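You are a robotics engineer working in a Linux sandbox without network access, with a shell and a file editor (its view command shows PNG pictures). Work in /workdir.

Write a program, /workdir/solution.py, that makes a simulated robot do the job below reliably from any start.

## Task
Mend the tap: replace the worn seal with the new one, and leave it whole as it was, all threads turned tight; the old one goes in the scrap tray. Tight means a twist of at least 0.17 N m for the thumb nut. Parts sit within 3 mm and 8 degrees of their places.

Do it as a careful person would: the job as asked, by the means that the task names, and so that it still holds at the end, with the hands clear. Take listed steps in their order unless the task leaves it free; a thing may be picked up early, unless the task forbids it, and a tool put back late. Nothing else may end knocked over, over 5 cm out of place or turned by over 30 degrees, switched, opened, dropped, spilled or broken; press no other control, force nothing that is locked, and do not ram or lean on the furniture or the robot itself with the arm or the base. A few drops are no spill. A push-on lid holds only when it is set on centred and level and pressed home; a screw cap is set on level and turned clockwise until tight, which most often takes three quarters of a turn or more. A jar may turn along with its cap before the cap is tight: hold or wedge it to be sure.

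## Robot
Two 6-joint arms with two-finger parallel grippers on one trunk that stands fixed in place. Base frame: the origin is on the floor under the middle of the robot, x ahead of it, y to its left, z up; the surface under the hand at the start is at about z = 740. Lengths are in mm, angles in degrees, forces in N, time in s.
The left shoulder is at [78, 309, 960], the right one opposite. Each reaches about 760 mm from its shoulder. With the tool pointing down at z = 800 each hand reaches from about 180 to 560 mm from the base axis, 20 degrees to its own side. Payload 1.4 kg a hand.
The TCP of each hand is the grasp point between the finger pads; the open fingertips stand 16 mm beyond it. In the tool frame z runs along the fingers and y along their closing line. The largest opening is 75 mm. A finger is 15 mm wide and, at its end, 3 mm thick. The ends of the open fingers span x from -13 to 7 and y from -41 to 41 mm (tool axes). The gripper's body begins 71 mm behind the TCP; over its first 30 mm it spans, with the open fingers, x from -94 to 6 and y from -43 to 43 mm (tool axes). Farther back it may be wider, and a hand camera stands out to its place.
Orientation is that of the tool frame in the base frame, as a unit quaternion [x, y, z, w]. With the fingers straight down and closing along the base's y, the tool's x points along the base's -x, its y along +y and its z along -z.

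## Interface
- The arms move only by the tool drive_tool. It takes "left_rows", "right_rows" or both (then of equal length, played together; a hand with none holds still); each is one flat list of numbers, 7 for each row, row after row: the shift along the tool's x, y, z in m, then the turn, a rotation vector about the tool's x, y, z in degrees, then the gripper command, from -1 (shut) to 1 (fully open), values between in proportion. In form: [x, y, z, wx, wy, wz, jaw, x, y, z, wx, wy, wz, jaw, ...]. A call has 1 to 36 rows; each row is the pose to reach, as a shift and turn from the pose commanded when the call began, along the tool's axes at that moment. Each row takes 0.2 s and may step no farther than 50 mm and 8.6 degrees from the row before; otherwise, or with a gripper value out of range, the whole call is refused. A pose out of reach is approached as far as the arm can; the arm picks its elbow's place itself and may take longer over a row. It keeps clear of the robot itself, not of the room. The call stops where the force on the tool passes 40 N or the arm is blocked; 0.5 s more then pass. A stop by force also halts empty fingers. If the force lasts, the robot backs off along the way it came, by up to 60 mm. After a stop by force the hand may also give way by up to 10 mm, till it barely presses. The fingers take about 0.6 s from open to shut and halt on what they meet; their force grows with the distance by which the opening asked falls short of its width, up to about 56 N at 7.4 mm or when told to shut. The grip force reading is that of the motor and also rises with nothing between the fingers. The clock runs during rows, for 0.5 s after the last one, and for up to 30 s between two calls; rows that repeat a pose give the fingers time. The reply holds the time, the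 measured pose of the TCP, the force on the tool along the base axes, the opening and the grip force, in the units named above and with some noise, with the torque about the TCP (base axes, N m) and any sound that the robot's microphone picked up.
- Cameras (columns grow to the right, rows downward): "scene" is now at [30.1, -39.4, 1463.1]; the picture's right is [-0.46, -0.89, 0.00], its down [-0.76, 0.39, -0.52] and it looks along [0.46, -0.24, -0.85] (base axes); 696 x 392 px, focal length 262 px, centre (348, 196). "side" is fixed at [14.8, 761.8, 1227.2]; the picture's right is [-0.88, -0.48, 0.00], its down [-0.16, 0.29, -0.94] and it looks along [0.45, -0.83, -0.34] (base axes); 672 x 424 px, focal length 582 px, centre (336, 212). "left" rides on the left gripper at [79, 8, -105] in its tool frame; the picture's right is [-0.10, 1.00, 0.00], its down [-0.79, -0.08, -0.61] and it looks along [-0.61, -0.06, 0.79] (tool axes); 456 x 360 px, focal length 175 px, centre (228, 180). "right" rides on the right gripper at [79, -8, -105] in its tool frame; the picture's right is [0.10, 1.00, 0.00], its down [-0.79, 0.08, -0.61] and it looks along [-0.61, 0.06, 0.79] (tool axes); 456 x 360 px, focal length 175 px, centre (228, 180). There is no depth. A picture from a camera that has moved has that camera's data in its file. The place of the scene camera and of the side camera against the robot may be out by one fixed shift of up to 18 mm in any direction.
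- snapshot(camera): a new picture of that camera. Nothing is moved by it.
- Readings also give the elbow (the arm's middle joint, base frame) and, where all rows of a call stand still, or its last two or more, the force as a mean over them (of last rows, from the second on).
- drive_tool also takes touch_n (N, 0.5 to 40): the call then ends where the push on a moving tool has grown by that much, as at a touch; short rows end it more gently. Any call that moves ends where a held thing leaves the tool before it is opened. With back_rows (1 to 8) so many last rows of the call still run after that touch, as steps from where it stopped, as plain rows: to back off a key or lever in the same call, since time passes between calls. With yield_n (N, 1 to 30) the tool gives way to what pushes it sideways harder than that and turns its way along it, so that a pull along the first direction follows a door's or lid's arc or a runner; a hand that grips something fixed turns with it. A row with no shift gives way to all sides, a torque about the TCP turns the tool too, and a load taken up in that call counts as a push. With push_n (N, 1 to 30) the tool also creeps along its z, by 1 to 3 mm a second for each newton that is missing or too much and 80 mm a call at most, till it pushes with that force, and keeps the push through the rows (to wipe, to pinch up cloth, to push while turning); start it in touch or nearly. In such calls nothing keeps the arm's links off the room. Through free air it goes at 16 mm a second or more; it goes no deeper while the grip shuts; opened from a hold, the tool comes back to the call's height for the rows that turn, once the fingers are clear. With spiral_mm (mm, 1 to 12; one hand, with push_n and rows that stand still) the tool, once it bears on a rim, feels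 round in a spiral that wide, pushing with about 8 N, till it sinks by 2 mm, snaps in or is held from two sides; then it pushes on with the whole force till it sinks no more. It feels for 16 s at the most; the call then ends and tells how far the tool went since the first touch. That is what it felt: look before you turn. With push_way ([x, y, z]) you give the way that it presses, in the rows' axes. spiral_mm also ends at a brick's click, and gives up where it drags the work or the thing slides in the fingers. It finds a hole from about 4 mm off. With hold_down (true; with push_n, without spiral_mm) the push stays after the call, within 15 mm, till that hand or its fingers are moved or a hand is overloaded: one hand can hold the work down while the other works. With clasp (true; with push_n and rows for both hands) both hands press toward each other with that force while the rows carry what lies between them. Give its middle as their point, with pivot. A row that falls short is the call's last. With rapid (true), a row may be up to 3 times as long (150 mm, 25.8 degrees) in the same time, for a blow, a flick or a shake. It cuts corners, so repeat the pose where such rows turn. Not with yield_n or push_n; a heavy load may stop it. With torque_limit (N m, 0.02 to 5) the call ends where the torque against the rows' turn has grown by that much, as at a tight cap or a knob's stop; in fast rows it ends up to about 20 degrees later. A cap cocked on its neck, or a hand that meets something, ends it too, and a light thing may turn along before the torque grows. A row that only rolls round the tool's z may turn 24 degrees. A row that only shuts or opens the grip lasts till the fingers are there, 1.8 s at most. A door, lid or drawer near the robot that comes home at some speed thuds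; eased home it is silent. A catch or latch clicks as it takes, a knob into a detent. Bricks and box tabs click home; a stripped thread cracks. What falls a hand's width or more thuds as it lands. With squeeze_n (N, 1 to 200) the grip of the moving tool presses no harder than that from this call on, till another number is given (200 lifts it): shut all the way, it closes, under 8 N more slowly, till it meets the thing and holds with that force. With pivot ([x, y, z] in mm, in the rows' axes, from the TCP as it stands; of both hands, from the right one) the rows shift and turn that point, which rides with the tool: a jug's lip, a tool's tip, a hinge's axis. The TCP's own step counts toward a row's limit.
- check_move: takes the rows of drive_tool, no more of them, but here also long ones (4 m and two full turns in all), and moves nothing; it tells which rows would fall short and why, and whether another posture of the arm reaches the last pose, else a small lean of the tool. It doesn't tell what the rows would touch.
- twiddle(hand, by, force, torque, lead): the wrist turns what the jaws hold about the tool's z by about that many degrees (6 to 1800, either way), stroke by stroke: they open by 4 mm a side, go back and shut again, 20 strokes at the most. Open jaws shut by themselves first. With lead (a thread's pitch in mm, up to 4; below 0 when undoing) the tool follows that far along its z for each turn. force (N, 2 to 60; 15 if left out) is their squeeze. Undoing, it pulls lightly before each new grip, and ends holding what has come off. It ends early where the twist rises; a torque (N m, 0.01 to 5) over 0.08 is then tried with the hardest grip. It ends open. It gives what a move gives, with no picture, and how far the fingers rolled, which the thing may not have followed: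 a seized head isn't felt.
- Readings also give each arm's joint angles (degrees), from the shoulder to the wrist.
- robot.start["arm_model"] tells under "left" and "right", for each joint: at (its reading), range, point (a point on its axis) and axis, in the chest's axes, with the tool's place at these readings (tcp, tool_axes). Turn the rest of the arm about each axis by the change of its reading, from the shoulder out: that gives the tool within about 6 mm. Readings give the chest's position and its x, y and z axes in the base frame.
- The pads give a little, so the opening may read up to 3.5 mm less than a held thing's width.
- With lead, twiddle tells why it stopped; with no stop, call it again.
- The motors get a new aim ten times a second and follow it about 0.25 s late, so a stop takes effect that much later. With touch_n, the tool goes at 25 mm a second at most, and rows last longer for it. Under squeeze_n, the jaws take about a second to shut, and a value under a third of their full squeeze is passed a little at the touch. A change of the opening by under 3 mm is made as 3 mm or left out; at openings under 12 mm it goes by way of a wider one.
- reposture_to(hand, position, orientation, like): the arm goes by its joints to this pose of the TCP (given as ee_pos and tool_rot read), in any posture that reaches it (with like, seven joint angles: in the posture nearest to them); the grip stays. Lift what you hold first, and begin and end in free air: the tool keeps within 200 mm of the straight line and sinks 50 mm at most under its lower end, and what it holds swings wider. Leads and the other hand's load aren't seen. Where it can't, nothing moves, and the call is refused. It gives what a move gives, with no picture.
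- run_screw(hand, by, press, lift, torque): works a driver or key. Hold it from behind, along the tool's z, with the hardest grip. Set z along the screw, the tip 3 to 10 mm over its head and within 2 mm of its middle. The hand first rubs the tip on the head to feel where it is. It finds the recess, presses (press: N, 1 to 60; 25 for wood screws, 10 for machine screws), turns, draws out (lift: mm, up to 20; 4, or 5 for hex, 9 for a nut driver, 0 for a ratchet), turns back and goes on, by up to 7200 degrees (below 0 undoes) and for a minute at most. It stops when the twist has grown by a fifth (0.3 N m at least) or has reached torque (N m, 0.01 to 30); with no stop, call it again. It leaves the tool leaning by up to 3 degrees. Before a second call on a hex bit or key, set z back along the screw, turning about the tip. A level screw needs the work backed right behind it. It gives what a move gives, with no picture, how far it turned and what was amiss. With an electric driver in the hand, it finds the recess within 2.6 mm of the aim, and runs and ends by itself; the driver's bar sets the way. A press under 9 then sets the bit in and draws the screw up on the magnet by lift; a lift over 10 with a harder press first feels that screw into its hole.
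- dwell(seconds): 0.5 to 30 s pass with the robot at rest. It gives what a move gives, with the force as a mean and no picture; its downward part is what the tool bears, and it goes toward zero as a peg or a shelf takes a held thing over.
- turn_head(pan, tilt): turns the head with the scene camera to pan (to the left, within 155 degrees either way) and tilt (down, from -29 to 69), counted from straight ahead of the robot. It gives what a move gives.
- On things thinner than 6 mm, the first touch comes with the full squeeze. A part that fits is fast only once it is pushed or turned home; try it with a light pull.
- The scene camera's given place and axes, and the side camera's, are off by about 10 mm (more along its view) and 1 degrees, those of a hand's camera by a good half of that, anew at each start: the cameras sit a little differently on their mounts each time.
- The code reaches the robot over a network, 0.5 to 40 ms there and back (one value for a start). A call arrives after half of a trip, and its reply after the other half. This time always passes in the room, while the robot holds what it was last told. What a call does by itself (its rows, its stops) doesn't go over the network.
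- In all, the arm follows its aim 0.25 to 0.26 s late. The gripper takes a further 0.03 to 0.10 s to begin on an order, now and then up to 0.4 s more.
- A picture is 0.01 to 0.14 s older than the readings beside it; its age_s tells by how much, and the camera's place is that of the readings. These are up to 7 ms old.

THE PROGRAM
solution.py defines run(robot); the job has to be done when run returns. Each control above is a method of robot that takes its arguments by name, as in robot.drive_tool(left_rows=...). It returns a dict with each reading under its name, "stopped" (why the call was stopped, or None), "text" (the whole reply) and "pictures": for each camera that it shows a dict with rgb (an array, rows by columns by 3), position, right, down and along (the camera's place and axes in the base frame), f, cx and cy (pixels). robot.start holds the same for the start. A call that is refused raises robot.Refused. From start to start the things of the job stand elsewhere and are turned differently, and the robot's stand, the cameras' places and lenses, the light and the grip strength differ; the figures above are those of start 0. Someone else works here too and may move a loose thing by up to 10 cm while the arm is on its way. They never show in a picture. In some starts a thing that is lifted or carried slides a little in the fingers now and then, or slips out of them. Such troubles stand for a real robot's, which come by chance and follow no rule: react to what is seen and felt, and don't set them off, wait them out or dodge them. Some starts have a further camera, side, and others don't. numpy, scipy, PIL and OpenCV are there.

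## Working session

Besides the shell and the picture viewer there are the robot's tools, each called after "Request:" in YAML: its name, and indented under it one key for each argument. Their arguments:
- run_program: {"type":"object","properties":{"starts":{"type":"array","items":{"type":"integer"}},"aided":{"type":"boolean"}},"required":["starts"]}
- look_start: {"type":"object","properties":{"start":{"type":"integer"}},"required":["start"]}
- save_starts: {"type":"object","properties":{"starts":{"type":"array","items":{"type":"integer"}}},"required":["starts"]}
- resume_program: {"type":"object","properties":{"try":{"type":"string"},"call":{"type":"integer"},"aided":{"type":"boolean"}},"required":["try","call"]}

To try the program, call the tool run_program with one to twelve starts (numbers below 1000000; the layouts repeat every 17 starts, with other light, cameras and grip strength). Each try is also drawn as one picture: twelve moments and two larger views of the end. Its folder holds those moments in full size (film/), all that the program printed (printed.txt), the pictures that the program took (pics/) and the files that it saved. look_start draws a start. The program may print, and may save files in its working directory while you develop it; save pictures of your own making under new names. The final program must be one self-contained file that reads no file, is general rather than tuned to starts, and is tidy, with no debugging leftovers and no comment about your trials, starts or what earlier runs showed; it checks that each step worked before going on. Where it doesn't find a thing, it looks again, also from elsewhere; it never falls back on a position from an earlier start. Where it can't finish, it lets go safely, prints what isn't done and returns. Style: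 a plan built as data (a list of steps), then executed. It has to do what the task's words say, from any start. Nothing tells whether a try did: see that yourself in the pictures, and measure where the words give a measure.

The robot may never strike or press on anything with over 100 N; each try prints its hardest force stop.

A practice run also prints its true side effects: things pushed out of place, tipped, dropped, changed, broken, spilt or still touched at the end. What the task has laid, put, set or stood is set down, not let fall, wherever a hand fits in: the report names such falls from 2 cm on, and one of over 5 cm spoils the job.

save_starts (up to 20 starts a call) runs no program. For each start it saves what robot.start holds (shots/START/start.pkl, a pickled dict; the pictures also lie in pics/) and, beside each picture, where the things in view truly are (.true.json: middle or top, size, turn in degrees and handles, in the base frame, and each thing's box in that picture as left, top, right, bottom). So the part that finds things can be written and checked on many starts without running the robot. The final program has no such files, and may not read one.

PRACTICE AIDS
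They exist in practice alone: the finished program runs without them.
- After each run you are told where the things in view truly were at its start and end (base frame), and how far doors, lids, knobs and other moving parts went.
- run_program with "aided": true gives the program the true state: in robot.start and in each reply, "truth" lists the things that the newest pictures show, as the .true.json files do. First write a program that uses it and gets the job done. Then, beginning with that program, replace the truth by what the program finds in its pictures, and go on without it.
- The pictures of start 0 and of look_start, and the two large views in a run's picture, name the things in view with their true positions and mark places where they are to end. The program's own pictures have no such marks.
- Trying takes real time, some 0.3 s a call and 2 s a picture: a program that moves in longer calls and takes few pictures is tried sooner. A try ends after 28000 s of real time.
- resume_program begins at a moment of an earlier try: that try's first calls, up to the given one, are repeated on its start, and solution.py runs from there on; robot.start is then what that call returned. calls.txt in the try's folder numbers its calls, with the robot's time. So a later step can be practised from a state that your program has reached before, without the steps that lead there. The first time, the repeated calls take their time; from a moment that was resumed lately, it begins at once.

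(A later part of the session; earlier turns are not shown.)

View /workdir/runs/025_start111/film.png

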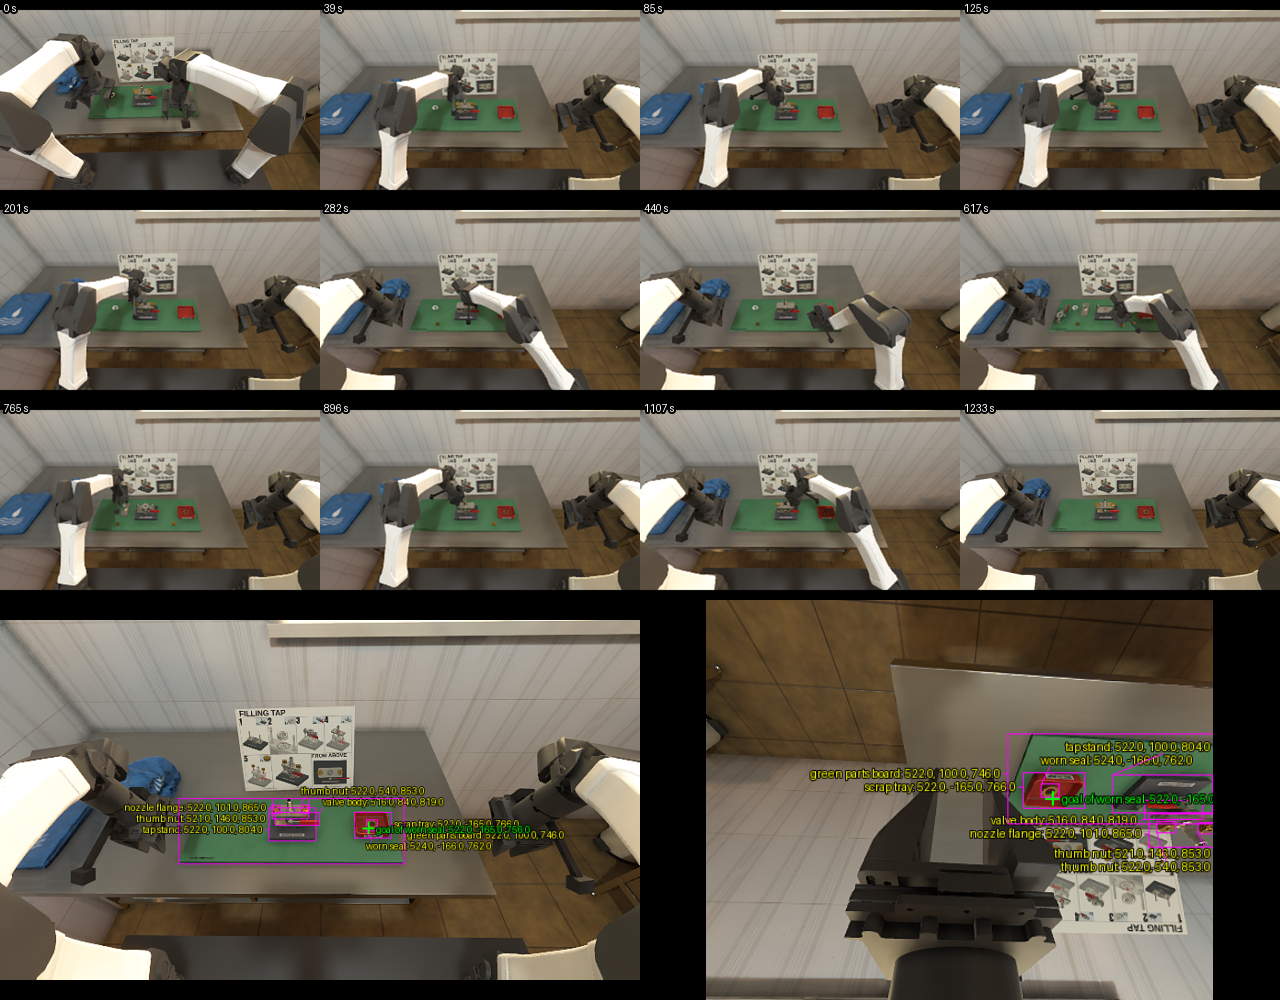

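```bash
cd /workdir && for k in 104 107 113; do echo "== $k"; awk '/===== 3 /{p=1} /===== 4 /{p=0} p' runs/025_start$k/printed.txt | cut -c1-190 | head -50; done
```

```text
== 104
[201 440s] ===== 3 take_off flange real 916
[201 440s] PLAN flange ('right', 'yaw', 31, 'tilt', 20, 'goal', array([  75., -150.,    0.]), 0, 'hand yaw', 30)
[202 444s]    move r [ -90. -180.  126.] miss [ 0.8  0.2  1.5  0.1 -0.4 -0. ] F [ 0.7  0.1 -3.6] load 0.0 q3 129
[203 449s]    move r [ -0.   1. 170.] miss [-0.4 -1.9 -1.1 -0.   0.3 -0. ] F [-9.5 -8.2 -2.6] load 0.0 q3 67
[204 449s] look#30 r jump [-6.1  1.3  1. ] b0.99/105 s0.96/226 f0.90/199 stand [0.1 0.5 0.1]
[204 449s]    flange [ 0.2  0.  84.1] [ 0.   0.  -0.4] moved [ 0.1 -0.5  0.1] score 0.9 true-est [-0.2 -0.  -0.1] yaw -1 tilt 0
[205 451s]    move r [  0.   0. 156.] miss [-1.7  1.5 -0.6  0.   0.   0.2] F [-0.4 -0.1  2.9] load 0.0 q3 69
[206 451s] look#31 r jump [-0.5  0.3 -0. ] b1.00/100 s0.94/228 f0.93/198 stand [0.1 0.5 0.2]
[206 451s]    flange [ 0.2 -0.2 84.1] [ 0.   0.  -0.5] moved [-0.  -0.2 -0. ] score 0.93 true-est [-0.2  0.2 -0.1] yaw -1 tilt 0
[207 452s]    settle True 1 from [-2.2  2.  -0.6] to [-1.1 -0.1 -1.2 -0.1  0.1  0. ]
[208 454s]    move r [  0.  -0. 126.] miss [-0.5  0.2 -1.2 -0.1  0.2  0. ] F [-2.1 -0.4  2.1] load 0.0 q3 74
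[209 454s] look#32 r jump [-0.   0.1 -0.4] b1.00/88 s0.91/222 f0.91/194 stand [0.1 0.5 0.2]
[209 454s]    flange [ 0.  -0.2 84.1] [-0.  -0.  -0.5] moved [-0.2  0.   0. ] score 0.9 true-est [-0.   0.2 -0.1] yaw -1 tilt 0
[210 456s]    settle True 1 from [-0.9 -0.  -1.5] to [-0.7  0.1 -1.3 -0.4  0.6 -0. ]
[211 457s]    settle True 1 from [-0.1  0.4  2.6] to [-0.2  0.1  0.4 -0.4  0.3  0.3]
[213 458s]    grip 0 17.7 55.5 shift [0.5 0.3 0.7]
[214 458s] look#33 r jump [-0.4 -0.3 -0.1] b1.00/95 s0.93/223 stand [0.1 0.4 0.2]
[214 458s]    flange [-0.  -0.1 84.2] [ 0.1 -0.2 -0.5] moved [0.5 0.3 0.1] score 0.86 true-est [ 0.1  0.1 -0.2] yaw -1 tilt 0
[215 461s]    move r [ -0.  -0. 153.] miss [ 1.3  0.8  2.5  0.3 -0.4 -0. ] F [ 2.5  1.  -6.4] load 3.0 q3 68
[216 462s]    move r [ -0.  -0. 157.] miss [-0.2 -0.1  2.3  0.1 -0.2 -0. ] F [-1.2  0.2 -7.6] load 3.0 q3 68
[217 462s] look#34 r jump [-0.6 -0.5 -0.5] b1.00/86 s0.95/202 stand [0.2 0.4 0.2]
[217 462s]    flange [ -0.9  -0.7 119.8] [ 0.1 -0.3 -0.4] moved [0. 0. 0.] score 0.86 true-est [ 0.  -0.3  0.2] yaw 0 tilt 0
[218 464s]    move r [ -1.  -1. 169.] miss [ 0.7  0.4  3.3  0.1 -0.2 -0. ] F [-1.2 -0.8 -7.1] load 3.0 q3 65
   STOPPED 219 stopped in row 8 (right hand): the held thing left the tool; the commanded pose is now the measured one
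take off the flange: the right hand was stopped: stopped in row 8 (right hand): the held thing left the tool; the commanded pose is now the measured one
[221 470s]    move r [  67. -104.   99.] miss [-0.3  1.3  0.2 -0.2  0.   0.1] F [ 0.9 -0.5  2.4] load 0.0 q3 69
[222 470s] look#35 r jump [ 1.9  1.2 -0.2] b0.91/43 s0.92/155 f0.37/106 stand [0.2 0.4 0.2]
[222 470s]    flange [ 0.2  0.5 84.1] [-0.   0.   0.2] moved [-0.   0.1  0.1] score 0.23 true-est [  74.8 -102.5  -84.1] yaw -40 tilt 0
[222 470s]    flange [ 0.1  0.4 90.3] [-0.  -0.   0.2] moved [-0.1  0.  -0.7] score 0.19 true-est [  74.9 -102.5  -90.3] yaw -40 tilt 0
[222 470s]    flange [  -1.5 -267.1    4. ] [ 0.  -0.  -3.7] moved [ 0. -0. -0.] score 0.0 true-est [ 76.5 165.1  -4. ] yaw -40 tilt 0
[222 470s] SEARCH find flange (array([  76.2, -102.9,    0. ]), 'lean', 0, 'to', 0) 0.83 true-est [-1.2  0.9  0. ] yaw -40 tilt 0
[223 476s]    move r [  76. -103.   85.] miss [ 0.3  0.9  0.9  0.1 -0.2  0.2] F [-12.8  -2.3  -0.4] load 0.0 q3 62
[224 476s] look#36 r jump [ 1.3 -3.3  0.9] b1.00/84 s0.88/225 stand [0.1 0.4 0.3]
[225 481s]    move r [  76. -103.   85.] miss [ 0.4  0.9  0.2  0.1  0.1 -0.1] F [-9.3 -4.3 -1. ] load 0.0 q3 61
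[226 481s] look#37 r jump [-1.8  5.6 -0.1] b0.92/49 s0.90/89 stand [0.1 0.3 0.3]
[227 485s]    move r [  76. -103.   85.] miss [-0.6  0.4 -1.4 -0.1 -0.   0. ] F [11.1  4.2 -0.7] load 0.0 q3 68
[228 485s] look#38 r jump [ 0.  -3.  -1.9] b0.94/66 s0.87/163 stand [0.2 0.3 0.3]
[228 485s] SEARCH identify flange (array([  76.2, -102.9,    0. ]), 'lean', 0, 'to', 0) 0.83 true-est [-1.2  0.9  0. ] yaw -40 tilt 0
[228 485s] SEARCH identify flange (array([ 70.1, -77.6,  25.7]), 'lean', 106, 'to', -10) 0.34 true-est [-22.5 -19.3  11.3] yaw -40 tilt 0
[228 485s] SEARCH identify flange (array([  76.5, -103.1,    0. ]), 'lean', 0, 'to', 0) 0.89 true-est [-1.5  1.1  0. ] yaw -40 tilt 0
[228 485s] SEARCH identify flange (array([ -3.1, 118.9,  25.7]), 'lean', 106, 'to', 15) 0.54 true-est [  51.2 -228.3   11.3] yaw -40 tilt 0
[228 485s] SEARCH identify flange (array([  75.8, -102.6,    0. ]), 'lean', 0, 'to', 0) 0.89 true-est [-0.8  0.6  0. ] yaw -40 tilt 0
[228 485s] SEARCH identify flange (array([ 128. , -119.5,   25.7]), 'lean', 106, 'to', 161) 0.52 true-est [-26.5   8.9  11.3] yaw -40 tilt 0
[228 485s] SEARCH identify flange (array([  76.3, -103. ,   -0. ]), 'lean', 0, 'to', 0) 0.84 true-est [-1.3  1.   0. ] yaw -40 tilt 0
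[228 485s] SEARCH identify flange (array([ 74.7, -81.7,  25.7]), 'lean', 106, 'to', 0) 0.39 true-est [-27.5 -20.3  11.3] yaw -40 tilt 0
[228 485s]    flange [  76.2 -102.9   -0.1] [ -0.    0.1 139.6] moved [-0.  -0.  -0.1] score 0.83 true-est [-1.2  0.9  0.1] yaw -40 tilt 0
[228 485s]    flange [  76.5 -103.1    0.1] [ -0.1  -0.1 140. ] moved [ 0.2 -0.2  0.1] score 0.89 true-est [-1.5  1.1 -0.1] yaw -40 tilt 0
[228 485s]    flange [  75.8 -102.6    0.4] [ -0.   -0.1 139.9] moved [-0.4  0.3  0.4] score 0.9 true-est [-0.8  0.7 -0.4] yaw -40 tilt 0
[228 485s]    flange [  76.3 -103.    -0.2] [  0.    0.  139.7] moved [ 0.1 -0.1 -0.2] score 0.82 true-est [-1.3  1.   0.2] yaw -40 tilt 0
[228 485s]    flange [  76.2 -102.9   -0.1] [ -0.    0.1 139.6] moved [-0.2  0.2 -0.1] score 0.84 true-est [-1.2  0.9  0.1] yaw -40 tilt 0
== 107
[182 417s] ===== 3 take_off flange real 940
[182 417s] PLAN flange ('left', 'yaw', -27, 'tilt', 20, 'goal', array([ 75., 165.,   0.]), 0, 'hand yaw', -27)
[183 420s]    move r [ -86. -180.   86.] miss [ 1.7  1.2  2.2  0.3 -0.5 -0. ] F [-0.9 -0.8 -4.4] load 0.0 q3 125
[184 426s]    move r [-172. -477.  219.] miss [ 0.  -0.1 -0.4  0.  -0.1  0.1] F [ 0.9  1.5 -3.7] load 0.0 q3 109
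[185 431s]    move l [ -0.   0. 170.] miss [-0.2  1.7  0.1  0.   0.   0.3] F [-8.5  4.8 -1.8] load 0.0 q3 77
[186 431s] look#29 l jump [0.7 1.4 1.6] b0.98/91 s0.84/206 f0.94/196 stand [-0.5  0.2  0.4]
[186 431s]    flange [-0.9 -0.  84.4] [ 0.  -0.  -0.3] moved [-0.4 -0.2  0.4] score 0.96 true-est [-0.1  0.  -0.4] yaw 0 tilt 0
[187 433s]    move l [ -1.  -0. 156.] miss [-0.2  0.5 -0.5  0.1 -0.  -0.1] F [-0.2  0.6  3.2] load 0.0 q3 81
[188 433s] look#30 l jump [ 0.5 -0.2  0.1] b0.98/84 s0.90/212 f0.92/194 stand [-0.5  0.4  0.4]
[188 433s]    flange [-1.   0.1 84.6] [ 0.  -0.  -0.3] moved [-0.1 -0.1  0.2] score 0.93 true-est [-0.  -0.1 -0.6] yaw 0 tilt 0
[189 436s]    move l [ -1.   0. 127.] miss [ 0.6 -0.6  0.9  0.1 -0.2 -0.2] F [-1.   0.5  2. ] load 0.0 q3 85
[190 436s] look#31 l jump [ 0.2 -0.1 -0.3] b0.99/72 s0.93/223 f0.89/187 stand [-0.5  0.5  0.4]
[190 436s]    flange [-1.   0.  84.6] [-0.  -0.  -0.3] moved [-0.1 -0.1  0.1] score 0.89 true-est [ 0.  -0.  -0.6] yaw 0 tilt 0
[192 438s]    settle True 2 from [ 0.8 -0.7  4.5] to [-0.6 -0.1 -0.8  0.5  0.5 -0.1]
[194 440s]    grip 0 17.5 50.4 shift [0.1 0.2 0. ]
[195 440s] look#32 l jump [ 0.3  0.  -0.4] b0.99/75 s0.89/226 stand [-0.5  0.5  0.4]
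[195 440s]    flange [-0.7 -0.1 84.6] [-0.2 -0.8 -0.7] moved [ 0. -0.  0.] score 0.84 true-est [ 0.1 -1.   0.4] yaw 0 tilt 0
[196 443s]    move l [ -1.   0. 151.] miss [ 1.3 -0.6  1.4 -0.2 -0.4  0. ] F [ 0.8 -0.4 -7.7] load 3.0 q3 81
[197 444s]    move l [ -1.   0. 155.] miss [ 1.3 -0.7  1.3 -0.2 -0.3  0. ] F [ 2.1  0.1 -7.1] load 3.0 q3 80
[198 444s] look#33 l jump [-0.2  0.2 -0.8] b0.97/70 s0.94/190 stand [-0.5  0.6  0.4]
[198 444s]    flange [  0.6  -0.4 118.4] [-0.1 -1.1 -0.8] moved [ 0.1  0.2 -0.1] score 0.92 true-est [ 0.9 -0.6 -0.4] yaw 0 tilt 1
[199 445s]    move l [  0.  -0. 165.] miss [ 0.6 -0.3  1.  -0.1 -0.3  0. ] F [ 0.4 -0.1 -7.4] load 3.0 q3 78
   STOPPED 200 stopped in row 9 (left hand): the held thing left the tool; the commanded pose is now the measured one
take off the flange: the left hand was stopped: stopped in row 9 (left hand): the held thing left the tool; the commanded pose is now the measured one
[202 453s]    move l [ 72. 123.  83.] miss [-1.3 -0.3  1.7 -0.1 -0.3 -0.2] F [-15.2   2.9  -1.3] load 0.0 q3 48
[203 453s] look#34 l jump [-0.5 -1.6  1.2] b1.00/61 s0.77/185 f0.07/61 stand [-0.4  0.5  0.4]
[203 453s]    flange [-0.5  0.5 84. ] [-0.   0.   0.4] moved [-0.1 -0.  -0. ] score 0.12 true-est [ 80.5  61.5 -84. ] yaw 1 tilt 0
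[203 453s]    flange [-0.3  0.5 92.9] [ 0.  -0.   0.4] moved [ 0.1 -0.   1.9] score 0.17 true-est [ 80.3  61.5 -92.9] yaw 1 tilt 0
[203 453s]    flange [  -1.2 -266.7    4. ] [-0.  -0.   0.9] moved [-0. -0.  0.] score 0.0 true-est [ 81.2 328.7  -4. ] yaw 1 tilt 0
[203 453s] SEARCH find flange (array([80.5, 62.3,  0. ]), 'lean', 0, 'to', 0) 0.89 true-est [-0.5 -0.3  0. ] yaw 1 tilt 0
[204 457s]    move l [ 70. 121.  96.] miss [-0.3  0.2 -1.4  0.1  0.3  0. ] F [-14.6   3.1  -2.7] load 0.0 q3 45
[205 461s]    move l [81. 62. 85.] miss [-1.4 -0.2 -6.8  0.3  0.4  0.1] F [ 1.5 -0.3  2.2] load 0.0 q3 65
[206 461s] look#35 l jump [ 1.2 -1.4 -1.4] b1.00/51 s0.58/73 b1.00/52 s0.58/72 b1.00/52 s0.60/72 stand [-0.4  0.5  0.4]
[207 463s]    move l [80. 61. 86.] miss [ 0.8 -0.3  1.9  0.  -0.   0.1] F [-1.2  1.2 -3.1] load 0.0 q3 63
[208 469s]    move l [81. 62. 85.] miss [-0.4 -0.2 -0.9  0.   0.1 -0.1] F [ 1.1 -0.9  1.7] load 0.0 q3 65
[209 469s] look#36 l jump [1.3 5.2 1. ] b0.82/74 s0.75/301 b1.00/75 s0.77/311 b1.00/75 s0.78/311 stand [-0.5  0.5  0.3]
[210 474s]    move l [81. 62. 85.] miss [-0.5  2.  -2.   0.1  0.3  0.2] F [10.1 -2.1 -0.2] load 0.0 q3 71
[211 474s] look#37 l jump [-2.  -2.8 -2.9] b1.00/62 s0.66/133 b1.00/62 s0.73/131 b1.00/62 s0.73/131 stand [-0.4  0.5  0.3]
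[211 474s] SEARCH identify flange (array([80.6, 62.2,  0. ]), 'lean', 0, 'to', 0) 0.84 true-est [-0.6 -0.2  0. ] yaw 1 tilt 0
[211 474s] SEARCH identify flange (array([111.7,  42. ,  25.7]), 'lean', 106, 'to', -151) 0.34 true-est [-7.2 33.4 11.3] yaw 1 tilt 0
[211 474s] SEARCH identify flange (array([80.7, 62.2,  0. ]), 'lean', 0, 'to', 0) 0.89 true-est [-0.7 -0.2  0. ] yaw 1 tilt 0
[211 474s] SEARCH identify flange (array([65.6, 63.2, 25.7]), 'lean', 106, 'to', 0) 0.36 true-est [-13.5  -1.3  11.3] yaw 1 tilt 0
[211 474s] SEARCH identify flange (array([80.9, 62.6,  0. ]), 'lean', 0, 'to', 0) 0.79 true-est [-0.9 -0.6  0. ] yaw 1 tilt 0
[211 474s] SEARCH identify flange (array([133.5,  56.7,  25.7]), 'lean', 106, 'to', -179) 0.34 true-est [-25.6   5.3  11.3] yaw 1 tilt 0
[211 474s] SEARCH identify flange (array([80.4, 62.3,  0. ]), 'lean', 0, 'to', 0) 0.93 true-est [-0.4 -0.3  0. ] yaw 1 tilt 0
[211 474s] SEARCH identify flange (array([65.7, 60.8, 25.7]), 'lean', 106, 'to', 0) 0.4 true-est [-13.6   0.8  11.3] yaw 1 tilt 0
[211 474s]    flange [80.5 62.3 -0. ] [ 0.  -0.   1.3] moved [-0.1  0.1 -0. ] score 0.83 true-est [-0.5 -0.3  0. ] yaw 1 tilt 0
[211 474s]    flange [80.6 62.2 -0.1] [-0.  -0.   1.1] moved [-0.  -0.1 -0.1] score 0.85 true-est [-0.6 -0.2  0.1] yaw 1 tilt 0
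[211 474s]    flange [80.9 62.6  0.5] [ 0.  -0.1  0.8] moved [0.3 0.3 0.5] score 0.79 true-est [-0.9 -0.6 -0.5] yaw 1 tilt 0
[211 474s]    flange [80.3 62.3  0.2] [ 0.  -0.   1.2] moved [-0.3  0.1  0.2] score 0.93 true-est [-0.3 -0.3 -0.2] yaw 1 tilt 0
== 113
[184 437s] ===== 3 take_off flange real 942
[184 437s] PLAN flange ('left', 'yaw', -35, 'tilt', 20, 'goal', array([ 75., 165.,   0.]), 0, 'hand yaw', -35)
[185 441s]    move r [ -88. -180.   85.] miss [-0.9 -0.6  0.2  0.2 -0.3  0.1] F [ 0.2  0.1 -4.8] load 0.0 q3 136
[186 447s]    move r [-128. -429.  219.] miss [-1.7  0.6  0.5 -0.   0.2  0.2] F [-0.4  1.9 -3.7] load 0.0 q3 109
[187 453s]    move l [ -1.   1. 170.] miss [-0.3  1.8 -1.6  0.4  0.3  0.2] F [-6.8  6.6 -1.4] load 0.0 q3 82
[188 453s] look#31 l jump [-1.7  0.9  2.6] b1.00/88 s0.93/225 f0.88/199 stand [-0.5  0.5  0.5]
[188 453s]    flange [-0.5  0.3 84.2] [ 0.  -0.  -0.2] moved [ 0.1 -0.1  0.2] score 0.89 true-est [ 0.5 -0.3 -0.2] yaw 0 tilt 0
[189 454s]    move l [ -0.   0. 156.] miss [ 0.7 -1.4 -0.6 -0.3 -0.  -0. ] F [-2.4  1.2  1.9] load 0.0 q3 85
[190 454s] look#32 l jump [ 0.2 -0.2 -0.3] b0.98/81 s0.94/200 f0.91/198 stand [-0.5  0.5  0.5]
[190 454s]    flange [-0.4  0.4 84.2] [ 0.  -0.  -0.2] moved [0.  0.  0.1] score 0.91 true-est [ 0.4 -0.4 -0.2] yaw 0 tilt 0
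[191 457s]    move l [ -0.   0. 126.] miss [ 0.6 -1.1  0.6  0.  -0.2 -0.1] F [-0.6  1.8  1.8] load 0.0 q3 90
[192 457s] look#33 l jump [-0.3 -0.4 -0.4] b1.00/71 s0.96/213 f0.91/195 stand [-0.5  0.5  0.5]
[192 457s]    flange [-0.4  0.3 84.2] [ 0.  -0.1 -0.2] moved [-0.  -0.1 -0. ] score 0.9 true-est [ 0.4 -0.3 -0.2] yaw 0 tilt 0
[193 458s]    settle True 1 from [-0.4 -1.   0.3] to [-0.  -0.2  0.   0.6  0.2 -0.1]
[198 464s]    settle True 5 from [ 0.6 -0.6  4. ] to [-0.2 -0.  -1.3  0.7  0.4 -0.1]
[200 466s]    grip 0 17.4 57.3 shift [0. 0. 0.]
[201 466s] look#34 l jump [ 0.1 -0.3 -0.1] b0.99/80 s0.95/233 stand [-0.5  0.5  0.5]
[201 466s]    flange [-0.4  0.1 84.2] [-0.2 -0.4 -0.3] moved [0.1 0.2 0. ] score 0.88 true-est [-0.4 -0.2  0.8] yaw 0 tilt 0
   STOPPED 202 stopped in row 9 (left hand): the held thing left the tool; the commanded pose is now the measured one
take off the flange: the left hand was stopped: stopped in row 9 (left hand): the held thing left the tool; the commanded pose is now the measured one
[203 470s]    move l [  7.  -6. 179.] miss [ 2.3 -1.6  0.4 -0.3 -0.4  0. ] F [ 0.4 -0.7 -2.4] load 0.0 q3 82
[205 475s]    move l [ 12.  -9. 139.] miss [-0.5 -1.5 -0.  -0.2 -0.1 -0.2] F [-10.9   6.5  -2.5] load 0.0 q3 53
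[206 475s] look#35 l jump [ 1.2 -0.3  1.6] b0.99/82 s0.88/185 f0.24/215 stand [-0.5  0.6  0.5]
[206 475s]    flange [-0.8  1.  84.5] [ 0.  -0.   0.3] moved [-0.2  0.5  0.5] score 0.82 true-est [-0.2 -0.  -0.5] yaw 0 tilt 0
[206 475s] FOUND flange [-0.77  1.03 84.49] lean 0 stand true-est [-0.2 -0.  -0.5] yaw 0 tilt 0
[206 475s] RECOVERED the left hand was stopped: stopped in row 9 (left hand): the held thing left the tool; the commanded pose is now the measured one
[206 475s] PLAN flange ('left', 'yaw', -35, 'tilt', 20, 'goal', array([ 75., 165.,   0.]), 0, 'hand yaw', -35)
[207 479s]    move l [ -1.   1. 170.] miss [ 0.9 -0.9 -2.  -0.   0.3 -0.2] F [ 5.9 -4.8  1.8] load 0.0 q3 82
[208 479s] look#36 l jump [-1.3 -0.5 -1.2] b0.97/89 s0.90/215 f0.93/199 stand [-0.5  0.6  0.5]
[208 479s]    flange [-0.8  1.1 84.4] [ 0.  -0.   0.2] moved [-0.1 -0.  -0.1] score 0.93 true-est [-0.2 -0.  -0.4] yaw 0 tilt 0
[209 481s]    move l [ -1.   1. 156.] miss [ 0.6  0.   0.6 -0.4 -0.3  0. ] F [ 6.7 -4.5  1.4] load 0.0 q3 86
[210 481s] look#37 l jump [ 0.1 -0.5  0.4] b0.98/85 s0.95/210 f0.91/197 stand [-0.5  0.6  0.5]
[210 481s]    flange [-0.8  1.  84.4] [ 0.  -0.   0.1] moved [-0.1 -0.1  0. ] score 0.92 true-est [-0.1  0.  -0.4] yaw 0 tilt 0
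[211 484s]    move l [ -1.   1. 126.] miss [ 0.5  0.2 -0.   0.   0.   0. ] F [-0.2 -0.3  3. ] load 0.0 q3 90
[212 484s] look#38 l jump [0.4 0.6 0.6] b1.00/72 s0.90/214 f0.90/194 stand [-0.4  0.6  0.5]
[212 484s]    flange [-0.9  0.9 84.4] [ 0.  -0.1  0.1] moved [-0.1 -0.1 -0. ] score 0.91 true-est [-0.1  0.1 -0.4] yaw 0 tilt 0
[213 485s]    settle True 1 from [0.3 1.3 0.7] to [-0.8  0.   0.4  0.   0.8 -0.2]
[216 488s]    settle True 3 from [-0.1 -0.4  4.3] to [ 1.2 -1.  -0.9 -0.1  0.4 -0.2]
[218 490s]    grip 0 17.4 56.8 shift [-0.  -0.1  0. ]
[219 490s] look#39 l jump [ 0.3  0.1 -0.1] b1.00/80 s0.93/227 stand [-0.4  0.6  0.5]
[219 490s]    flange [-0.7  1.1 84.4] [-0.  -0.2  0.1] moved [-0.   0.2 -0. ] score 0.89 true-est [-0.2 -0.2  0.6] yaw 0 tilt 0
[220 493s]    move l [  1.  -0. 151.] miss [ 0.  -0.3  1.2 -0.3 -0.3 -0. ] F [-0.9  1.  -8.7] load 3.0 q3 86
[221 494s]    move l [  1.  -0. 155.] miss [ 0.6 -0.7  1.6 -0.3 -0.3 -0. ] F [-7.   4.4 -5.3] load 3.0 q3 85
[222 494s] look#40 l jump [-0.1  0.3 -0.3] b0.99/75 s0.94/187 stand [-0.4  0.6  0.5]
[222 494s]    flange [ -0.1   0.5 119.2] [-0.3 -0.4  0.1] moved [-0.  -0.1  0. ] score 0.9 true-est [ 0.3  0.3 -0.2] yaw 0 tilt 0
[223 496s]    move l [  1.  -0. 166.] miss [-1.1  0.7 -2.  -0.  -0.  -0. ] F [-0.1 -0.1 -7.7] load 3.0 q3 84
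[224 500s]    move l [ 76. 164. 110.] miss [-0.3  0.9  2.4  0.1 -0.3 -0.2] F [-1.7 -0.3 -0.9] load 3.0 q3 88
[225 500s] look#41 l jump [0.9 0.4 1.2] b0.98/55 s0.89/321 stand [-0.4  0.6  0.5]
[225 500s]    flange [ 75.8 166.1  76.9] [-0.3 -0.4  0.1] moved [ 0. -0.  0.] score 0.88 true-est [-0.6 -1.2  0.1] yaw 0 tilt 0
[226 502s]    move l [ 76. 164.  57.] miss [ 1.7 -0.2  1.5 -0.2 -0.3 -0.1] F [ 2.2  0.9 -0.4] load 3.0 q3 93
```

```bash
cd /workdir && for k in 102 105; do echo "== $k"; awk '/===== 3 /{p=1} /===== 4 /{p=0} p' runs/025_start$k/printed.txt | cut -c1-190 | head -40; done; python3 dev/moved.py 025
```

```text
== 102
[198 444s] ===== 3 take_off flange real 915
[198 444s] PLAN flange ('right', 'yaw', 46, 'tilt', 20, 'goal', array([  45., -150.,    0.]), -90, 'hand yaw', -44)
[199 447s]    move r [ -90. -180.  115.] miss [ 0.   0.   1.1  0.1 -0.2 -0. ] F [-0.7 -0.9 -4.9] load 0.0 q3 129
[200 452s]    move r [  0.   0. 170.] miss [-1.5  0.1 -2.4 -0.1  0.3  0.1] F [-10.5  -7.1  -3.4] load 0.0 q3 63
[201 452s] look#29 r jump [-3.4  1.2 -2.6] b0.98/95 s0.91/231 f0.90/195 stand [0.1 0.2 0. ]
[201 452s]    flange [ 0.4 -0.1 84.2] [ 0.  -0.  -0.3] moved [ 0.3 -0.3  0.2] score 0.9 true-est [-0.4  0.1 -0.2] yaw 0 tilt 0
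[202 454s]    move r [  0.  -0. 156.] miss [ 1.3  0.1  0.7  0.1 -0.3  0. ] F [0.7 0.8 3.3] load 0.0 q3 65
[203 454s] look#30 r jump [ 0.5  0.1 -0.2] b1.00/90 s0.91/224 f0.91/195 stand [0.1 0.2 0.1]
[203 454s]    flange [ 0.4 -0.1 84.4] [ 0.  -0.  -0.4] moved [-0.  -0.   0.2] score 0.89 true-est [-0.4  0.1 -0.4] yaw 0 tilt 0
[204 456s]    move r [  0.  -0. 126.] miss [ 1.4 -0.6  1.5  0.1 -0.3  0.1] F [0.7 0.7 2.4] load 0.0 q3 71
[205 456s] look#31 r jump [ 0.9 -0.4 -0.6] b1.00/83 s0.96/212 f0.92/193 stand [0.1 0.2 0.1]
[205 456s]    flange [ 0.3 -0.1 84.5] [-0.  -0.  -0.4] moved [-0.1  0.   0.1] score 0.94 true-est [-0.3  0.1 -0.5] yaw 0 tilt 0
[206 458s]    settle True 1 from [ 1.7 -1.3  0.8] to [-0.3  0.6  0.6  0.6  0.6 -0. ]
[212 464s]    settle True 6 from [0.4 1.  4.5] to [ 0.1 -0.5 -0.   0.2  0.5  0.3]
[214 466s]    grip 0 17.3 56.0 shift [-0.1  0.2  0. ]
[215 466s] look#32 r jump [ 0.5  0.3 -0.3] b1.00/82 s0.95/225 stand [0.1 0.2 0.2]
[215 466s]    flange [ 0.6 -0.2 84.5] [ 0.1  0.  -0. ] moved [-0.4 -0.3  0. ] score 0.91 true-est [0.4 0.3 0.5] yaw 0 tilt 0
[216 469s]    move r [  1.  -0. 152.] miss [-1.  -0.4  7.1  0.3 -0.4  0. ] F [ 3.1  1.2 -5.3] load 3.0 q3 65
[217 470s]    move r [  1.  -0. 156.] miss [-1.8 -0.8  3.1  0.2 -0.2  0. ] F [-7.8 -4.  -6.1] load 3.0 q3 65
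[218 470s] look#33 r jump [0.1 0.1 0. ] b1.00/77 s0.93/207 stand [0.1 0.3 0.2]
[218 470s]    flange [ -1.   -0.8 121.2] [ 0.4 -0.1  0.1] moved [-0.1  0.   0.1] score 0.93 true-est [ 0.1 -0.  -0.2] yaw 0 tilt 0
[219 471s]    move r [ -1.  -1. 169.] miss [-0.5 -0.3 -0.5 -0.1  0.1  0. ] F [-11.2  -6.   -7.5] load 3.0 q3 63
[220 477s]    move r [  45. -150.  111.] miss [ 3.2 -0.5  1.8  0.1 -0.5 -0.5] F [-1.   0.3 -0.7] load 3.0 q3 69
[221 477s] look#34 r jump [2.1 3.8 1.8] b0.93/44 s1.00/33 stand [0.1 0.4 0.2]
[221 477s]    flange [  50.9 -146.3   76.9] [  1.2  -0.4 -90.5] moved [-0.1  0.   0.1] score 0.98 true-est [ 0.6  0.5 -0.9] yaw 269 tilt 1
[222 479s]    move r [  45. -150.   58.] miss [-0.6  0.2 -1.2 -0.   0.1  0.2] F [-2.   1.6 -1.9] load 3.0 q3 77
[223 479s] look#35 r jump [-0.2 -0.7 -2.4] b0.86/28 s1.00/53 stand [0.2 0.4 0.2]
[223 479s]    flange [  44.  -150.3   16.5] [ -0.2   0.3 -89.8] moved [-0.1  0.1  0.1] score 0.97 true-est [-0.1  0.4  0.5] yaw 270 tilt 0
[224 481s]    move r [  45. -150.   42.] miss [ 0.8 -0.3  0.7  0.2 -0.1  0.1] F [-3.6 -0.7 -1.1] load 3.0 q3 78
[225 483s]    move r [  45. -150.   35.] miss [-0.5 -0.5  2.7  0.   0.4  0.1] F [-3.  -0.3  3.8] load 0.0 q3 78
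[227 486s]    grip 42 42.2 0.2 shift [-0.1 -0.  -0.1]
[228 488s]    move r [  45. -151.   76.] miss [ 1.1  0.3 -1.5 -0.1  0.3 -0. ] F [ 0.2  0.2 -3.5] load 0.0 q3 74
[229 488s] look#36 r jump [ 0.  -0.1  0.3] b0.98/41 s0.97/60 stand [0.2 0.4 0.2]
[229 488s]    flange [  44.5 -150.8    0.1] [  0.  -0. -90.] moved [ 0.2 -0.3  0.1] score 0.94 true-est [-0.5  0.8 -0.1] yaw 270 tilt 0
[229 488s]    flange [  44.5 -150.8    0. ] [  0.  -0. -90.] moved [ 0.2 -0.3  0. ] score 0.94 true-est [-0.5  0.8 -0. ] yaw 270 tilt 0
== 105
[187 437s] ===== 3 take_off flange real 977
[187 437s] PLAN flange ('left', 'yaw', -30, 'tilt', 20, 'goal', array([  0., 180.,   0.]), 0, 'hand yaw', -32)
[188 440s]    move r [ -89. -180.   84.] miss [ 0.1 -0.  -0.   0.  -0.1  0.1] F [-0.9 -0.4 -4.6] load 0.0 q3 126
[189 445s]    move r [-174. -427.  220.] miss [-1.   1.8 -0.3  0.2 -0.1  0.3] F [ 0.5  2.6 -4.6] load 0.0 q3 110
[190 451s]    move l [ -2.   1. 170.] miss [-0.6  1.6 -1.1  0.5 -0.   0.1] F [-10.    6.4  -3. ] load 0.0 q3 63
[191 451s] look#29 l jump [-3.3 -0.4 -1.8] b0.99/95 s0.93/241 f0.95/203 stand [-1.6  1.1  1.6]
[191 451s]    flange [-1.6  1.1 84.3] [ 0.  -0.   1.2] moved [ 0.  -0.   0.3] score 0.95 true-est [-0.4 -0.1 -0.3] yaw 1 tilt 0
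[192 453s]    move l [ -2.   1. 156.] miss [-0.7 -0.4 -0.6 -0.   0.2 -0.2] F [-2.2  0.6  1.5] load 0.0 q3 65
[193 453s] look#30 l jump [0.2 0.3 0.3] b0.99/92 s0.95/227 f0.94/197 stand [-1.5  1.2  1.6]
[193 453s]    flange [-1.6  1.1 84.4] [-0.  -0.   1.1] moved [-0.1 -0.1  0.1] score 0.94 true-est [-0.4 -0.1 -0.4] yaw 1 tilt 0
[194 455s]    move l [ -2.   1. 126.] miss [ 0.5 -1.6  0.1 -0.4 -0.1 -0.1] F [-1.5  0.4  1.8] load 0.0 q3 70
[195 455s] look#31 l jump [ 0.4  0.1 -0.2] b0.99/87 s0.87/229 f0.95/192 stand [-1.5  1.2  1.6]
[195 455s]    flange [-1.7  1.  84.5] [-0.  -0.1  1.1] moved [-0.1 -0.1  0. ] score 0.94 true-est [-0.2 -0.  -0.5] yaw 1 tilt 0
[198 459s]    settle True 3 from [ 0.4 -1.  -0.2] to [-0.9  0.2 -1.   0.3  0.6 -0.3]
[200 461s]    settle True 2 from [-0.2 -0.2  3.1] to [-0.7  0.1  0.1  0.2  0.6 -0.3]
[202 463s]    grip 0 17.5 59.9 shift [0. 0. 0.]
[203 463s] look#32 l jump [-0.3  0.1 -0.4] b1.00/90 s0.89/243 stand [-1.5  1.1  1.6]
[203 463s]    flange [-1.7  0.6 84.4] [-0.3 -0.6  1. ] moved [ 0.5 -0.3 -0.1] score 0.96 true-est [-0.   0.3  0.6] yaw 1 tilt 0
[204 466s]    move l [ -3.   1. 152.] miss [-0.3  0.2  0.9  0.1  0.1 -0. ] F [ 0.7 -0.2 -6.5] load 3.0 q3 65
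[205 467s]    move l [ -3.   1. 156.] miss [-1.   0.6 -1.6  0.1  0.2 -0. ] F [-0.9  0.4 -7.6] load 3.0 q3 65
[206 467s] look#33 l jump [-0.5  0.6 -0.5] b0.97/79 s0.97/212 stand [-1.5  1.2  1.7]
[206 467s]    flange [ -3.3   2.  115.8] [-0.1 -0.4  1. ] moved [ 0.1  0.  -0. ] score 0.94 true-est [ 0.5 -0.   0.2] yaw 1 tilt 0
[207 468s]    move l [ -4.   2. 164.] miss [ 0.8 -0.5  3.1 -0.1 -0.3 -0. ] F [ 0.9 -0.9 -7.2] load 3.0 q3 62
[208 473s]    move l [ -1. 180. 111.] miss [-0.4 -0.   2.3 -0.1 -0.1 -0.2] F [ 0.2 -0.6 -0.2] load 3.0 q3 91
[209 473s] look#34 l jump [2.6 0.7 2.6] b1.00/116 s0.96/315 stand [-1.5  0.9  1.7]
[209 473s]    flange [  2.4 180.2  78.2] [-0.6 -0.4 -0.2] moved [-0. -0. -0.] score 0.97 true-est [-0.2 -1.5 -0.2] yaw 0 tilt 0
[210 475s]    move l [ -1. 180.  58.] miss [-0.9  0.1 -0.5  0.   0.2 -0.1] F [-2.3  0.5 -0.9] load 3.0 q3 98
[211 475s] look#35 l jump [ 0.1  0.2 -0.7] b0.98/57 s0.96/309 stand [-1.5  0.7  1.6]
[211 475s]    flange [ -1.1 180.3  18.7] [ 0.   0.4 -0.1] moved [-0.  0. -0.] score 0.97 true-est [-0.1 -1.3  0.3] yaw 0 tilt 1
[212 477s]    move l [ -1. 180.  43.] miss [ 1.2  0.1  1.1 -0.1 -0.3 -0. ] F [ 0.1  1.4 -0.2] load 3.0 q3 99
[213 478s]    move l [ -1. 180.  35.] miss [-1.3  0.5  2.9  0.1  0.4 -0.1] F [0.  1.6 6.4] load 0.0 q3 99
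[215 481s]    grip 42 41.6 0.0 shift [-0.1  0.   0.1]
[216 483s]    move l [ -2. 181.  76.] miss [ 3.7 -0.7  0.1 -0.1 -0.4 -0. ] F [ 1.3 -0.8 -3.6] load 0.0 q3 95
[217 483s] look#36 l jump [ 0.3 -0.3  0.6] b0.97/73 s0.96/323 stand [-1.6  0.4  1.6]
[217 483s]    flange [ -1.5 180.1   0.3] [-0.  -0.   0.1] moved [ 0.  -0.5  0.3] score 0.95 true-est [-0.4 -1.1 -0.3] yaw 0 tilt 0
025_start104 flange look 35 n 222 take_off flange by [ 77. 165.  -4.] tilt 0 last right at None
025_start107 flange look 34 n 203 take_off flange by [ 81. 329.  -4.] tilt 0 last right at None
```

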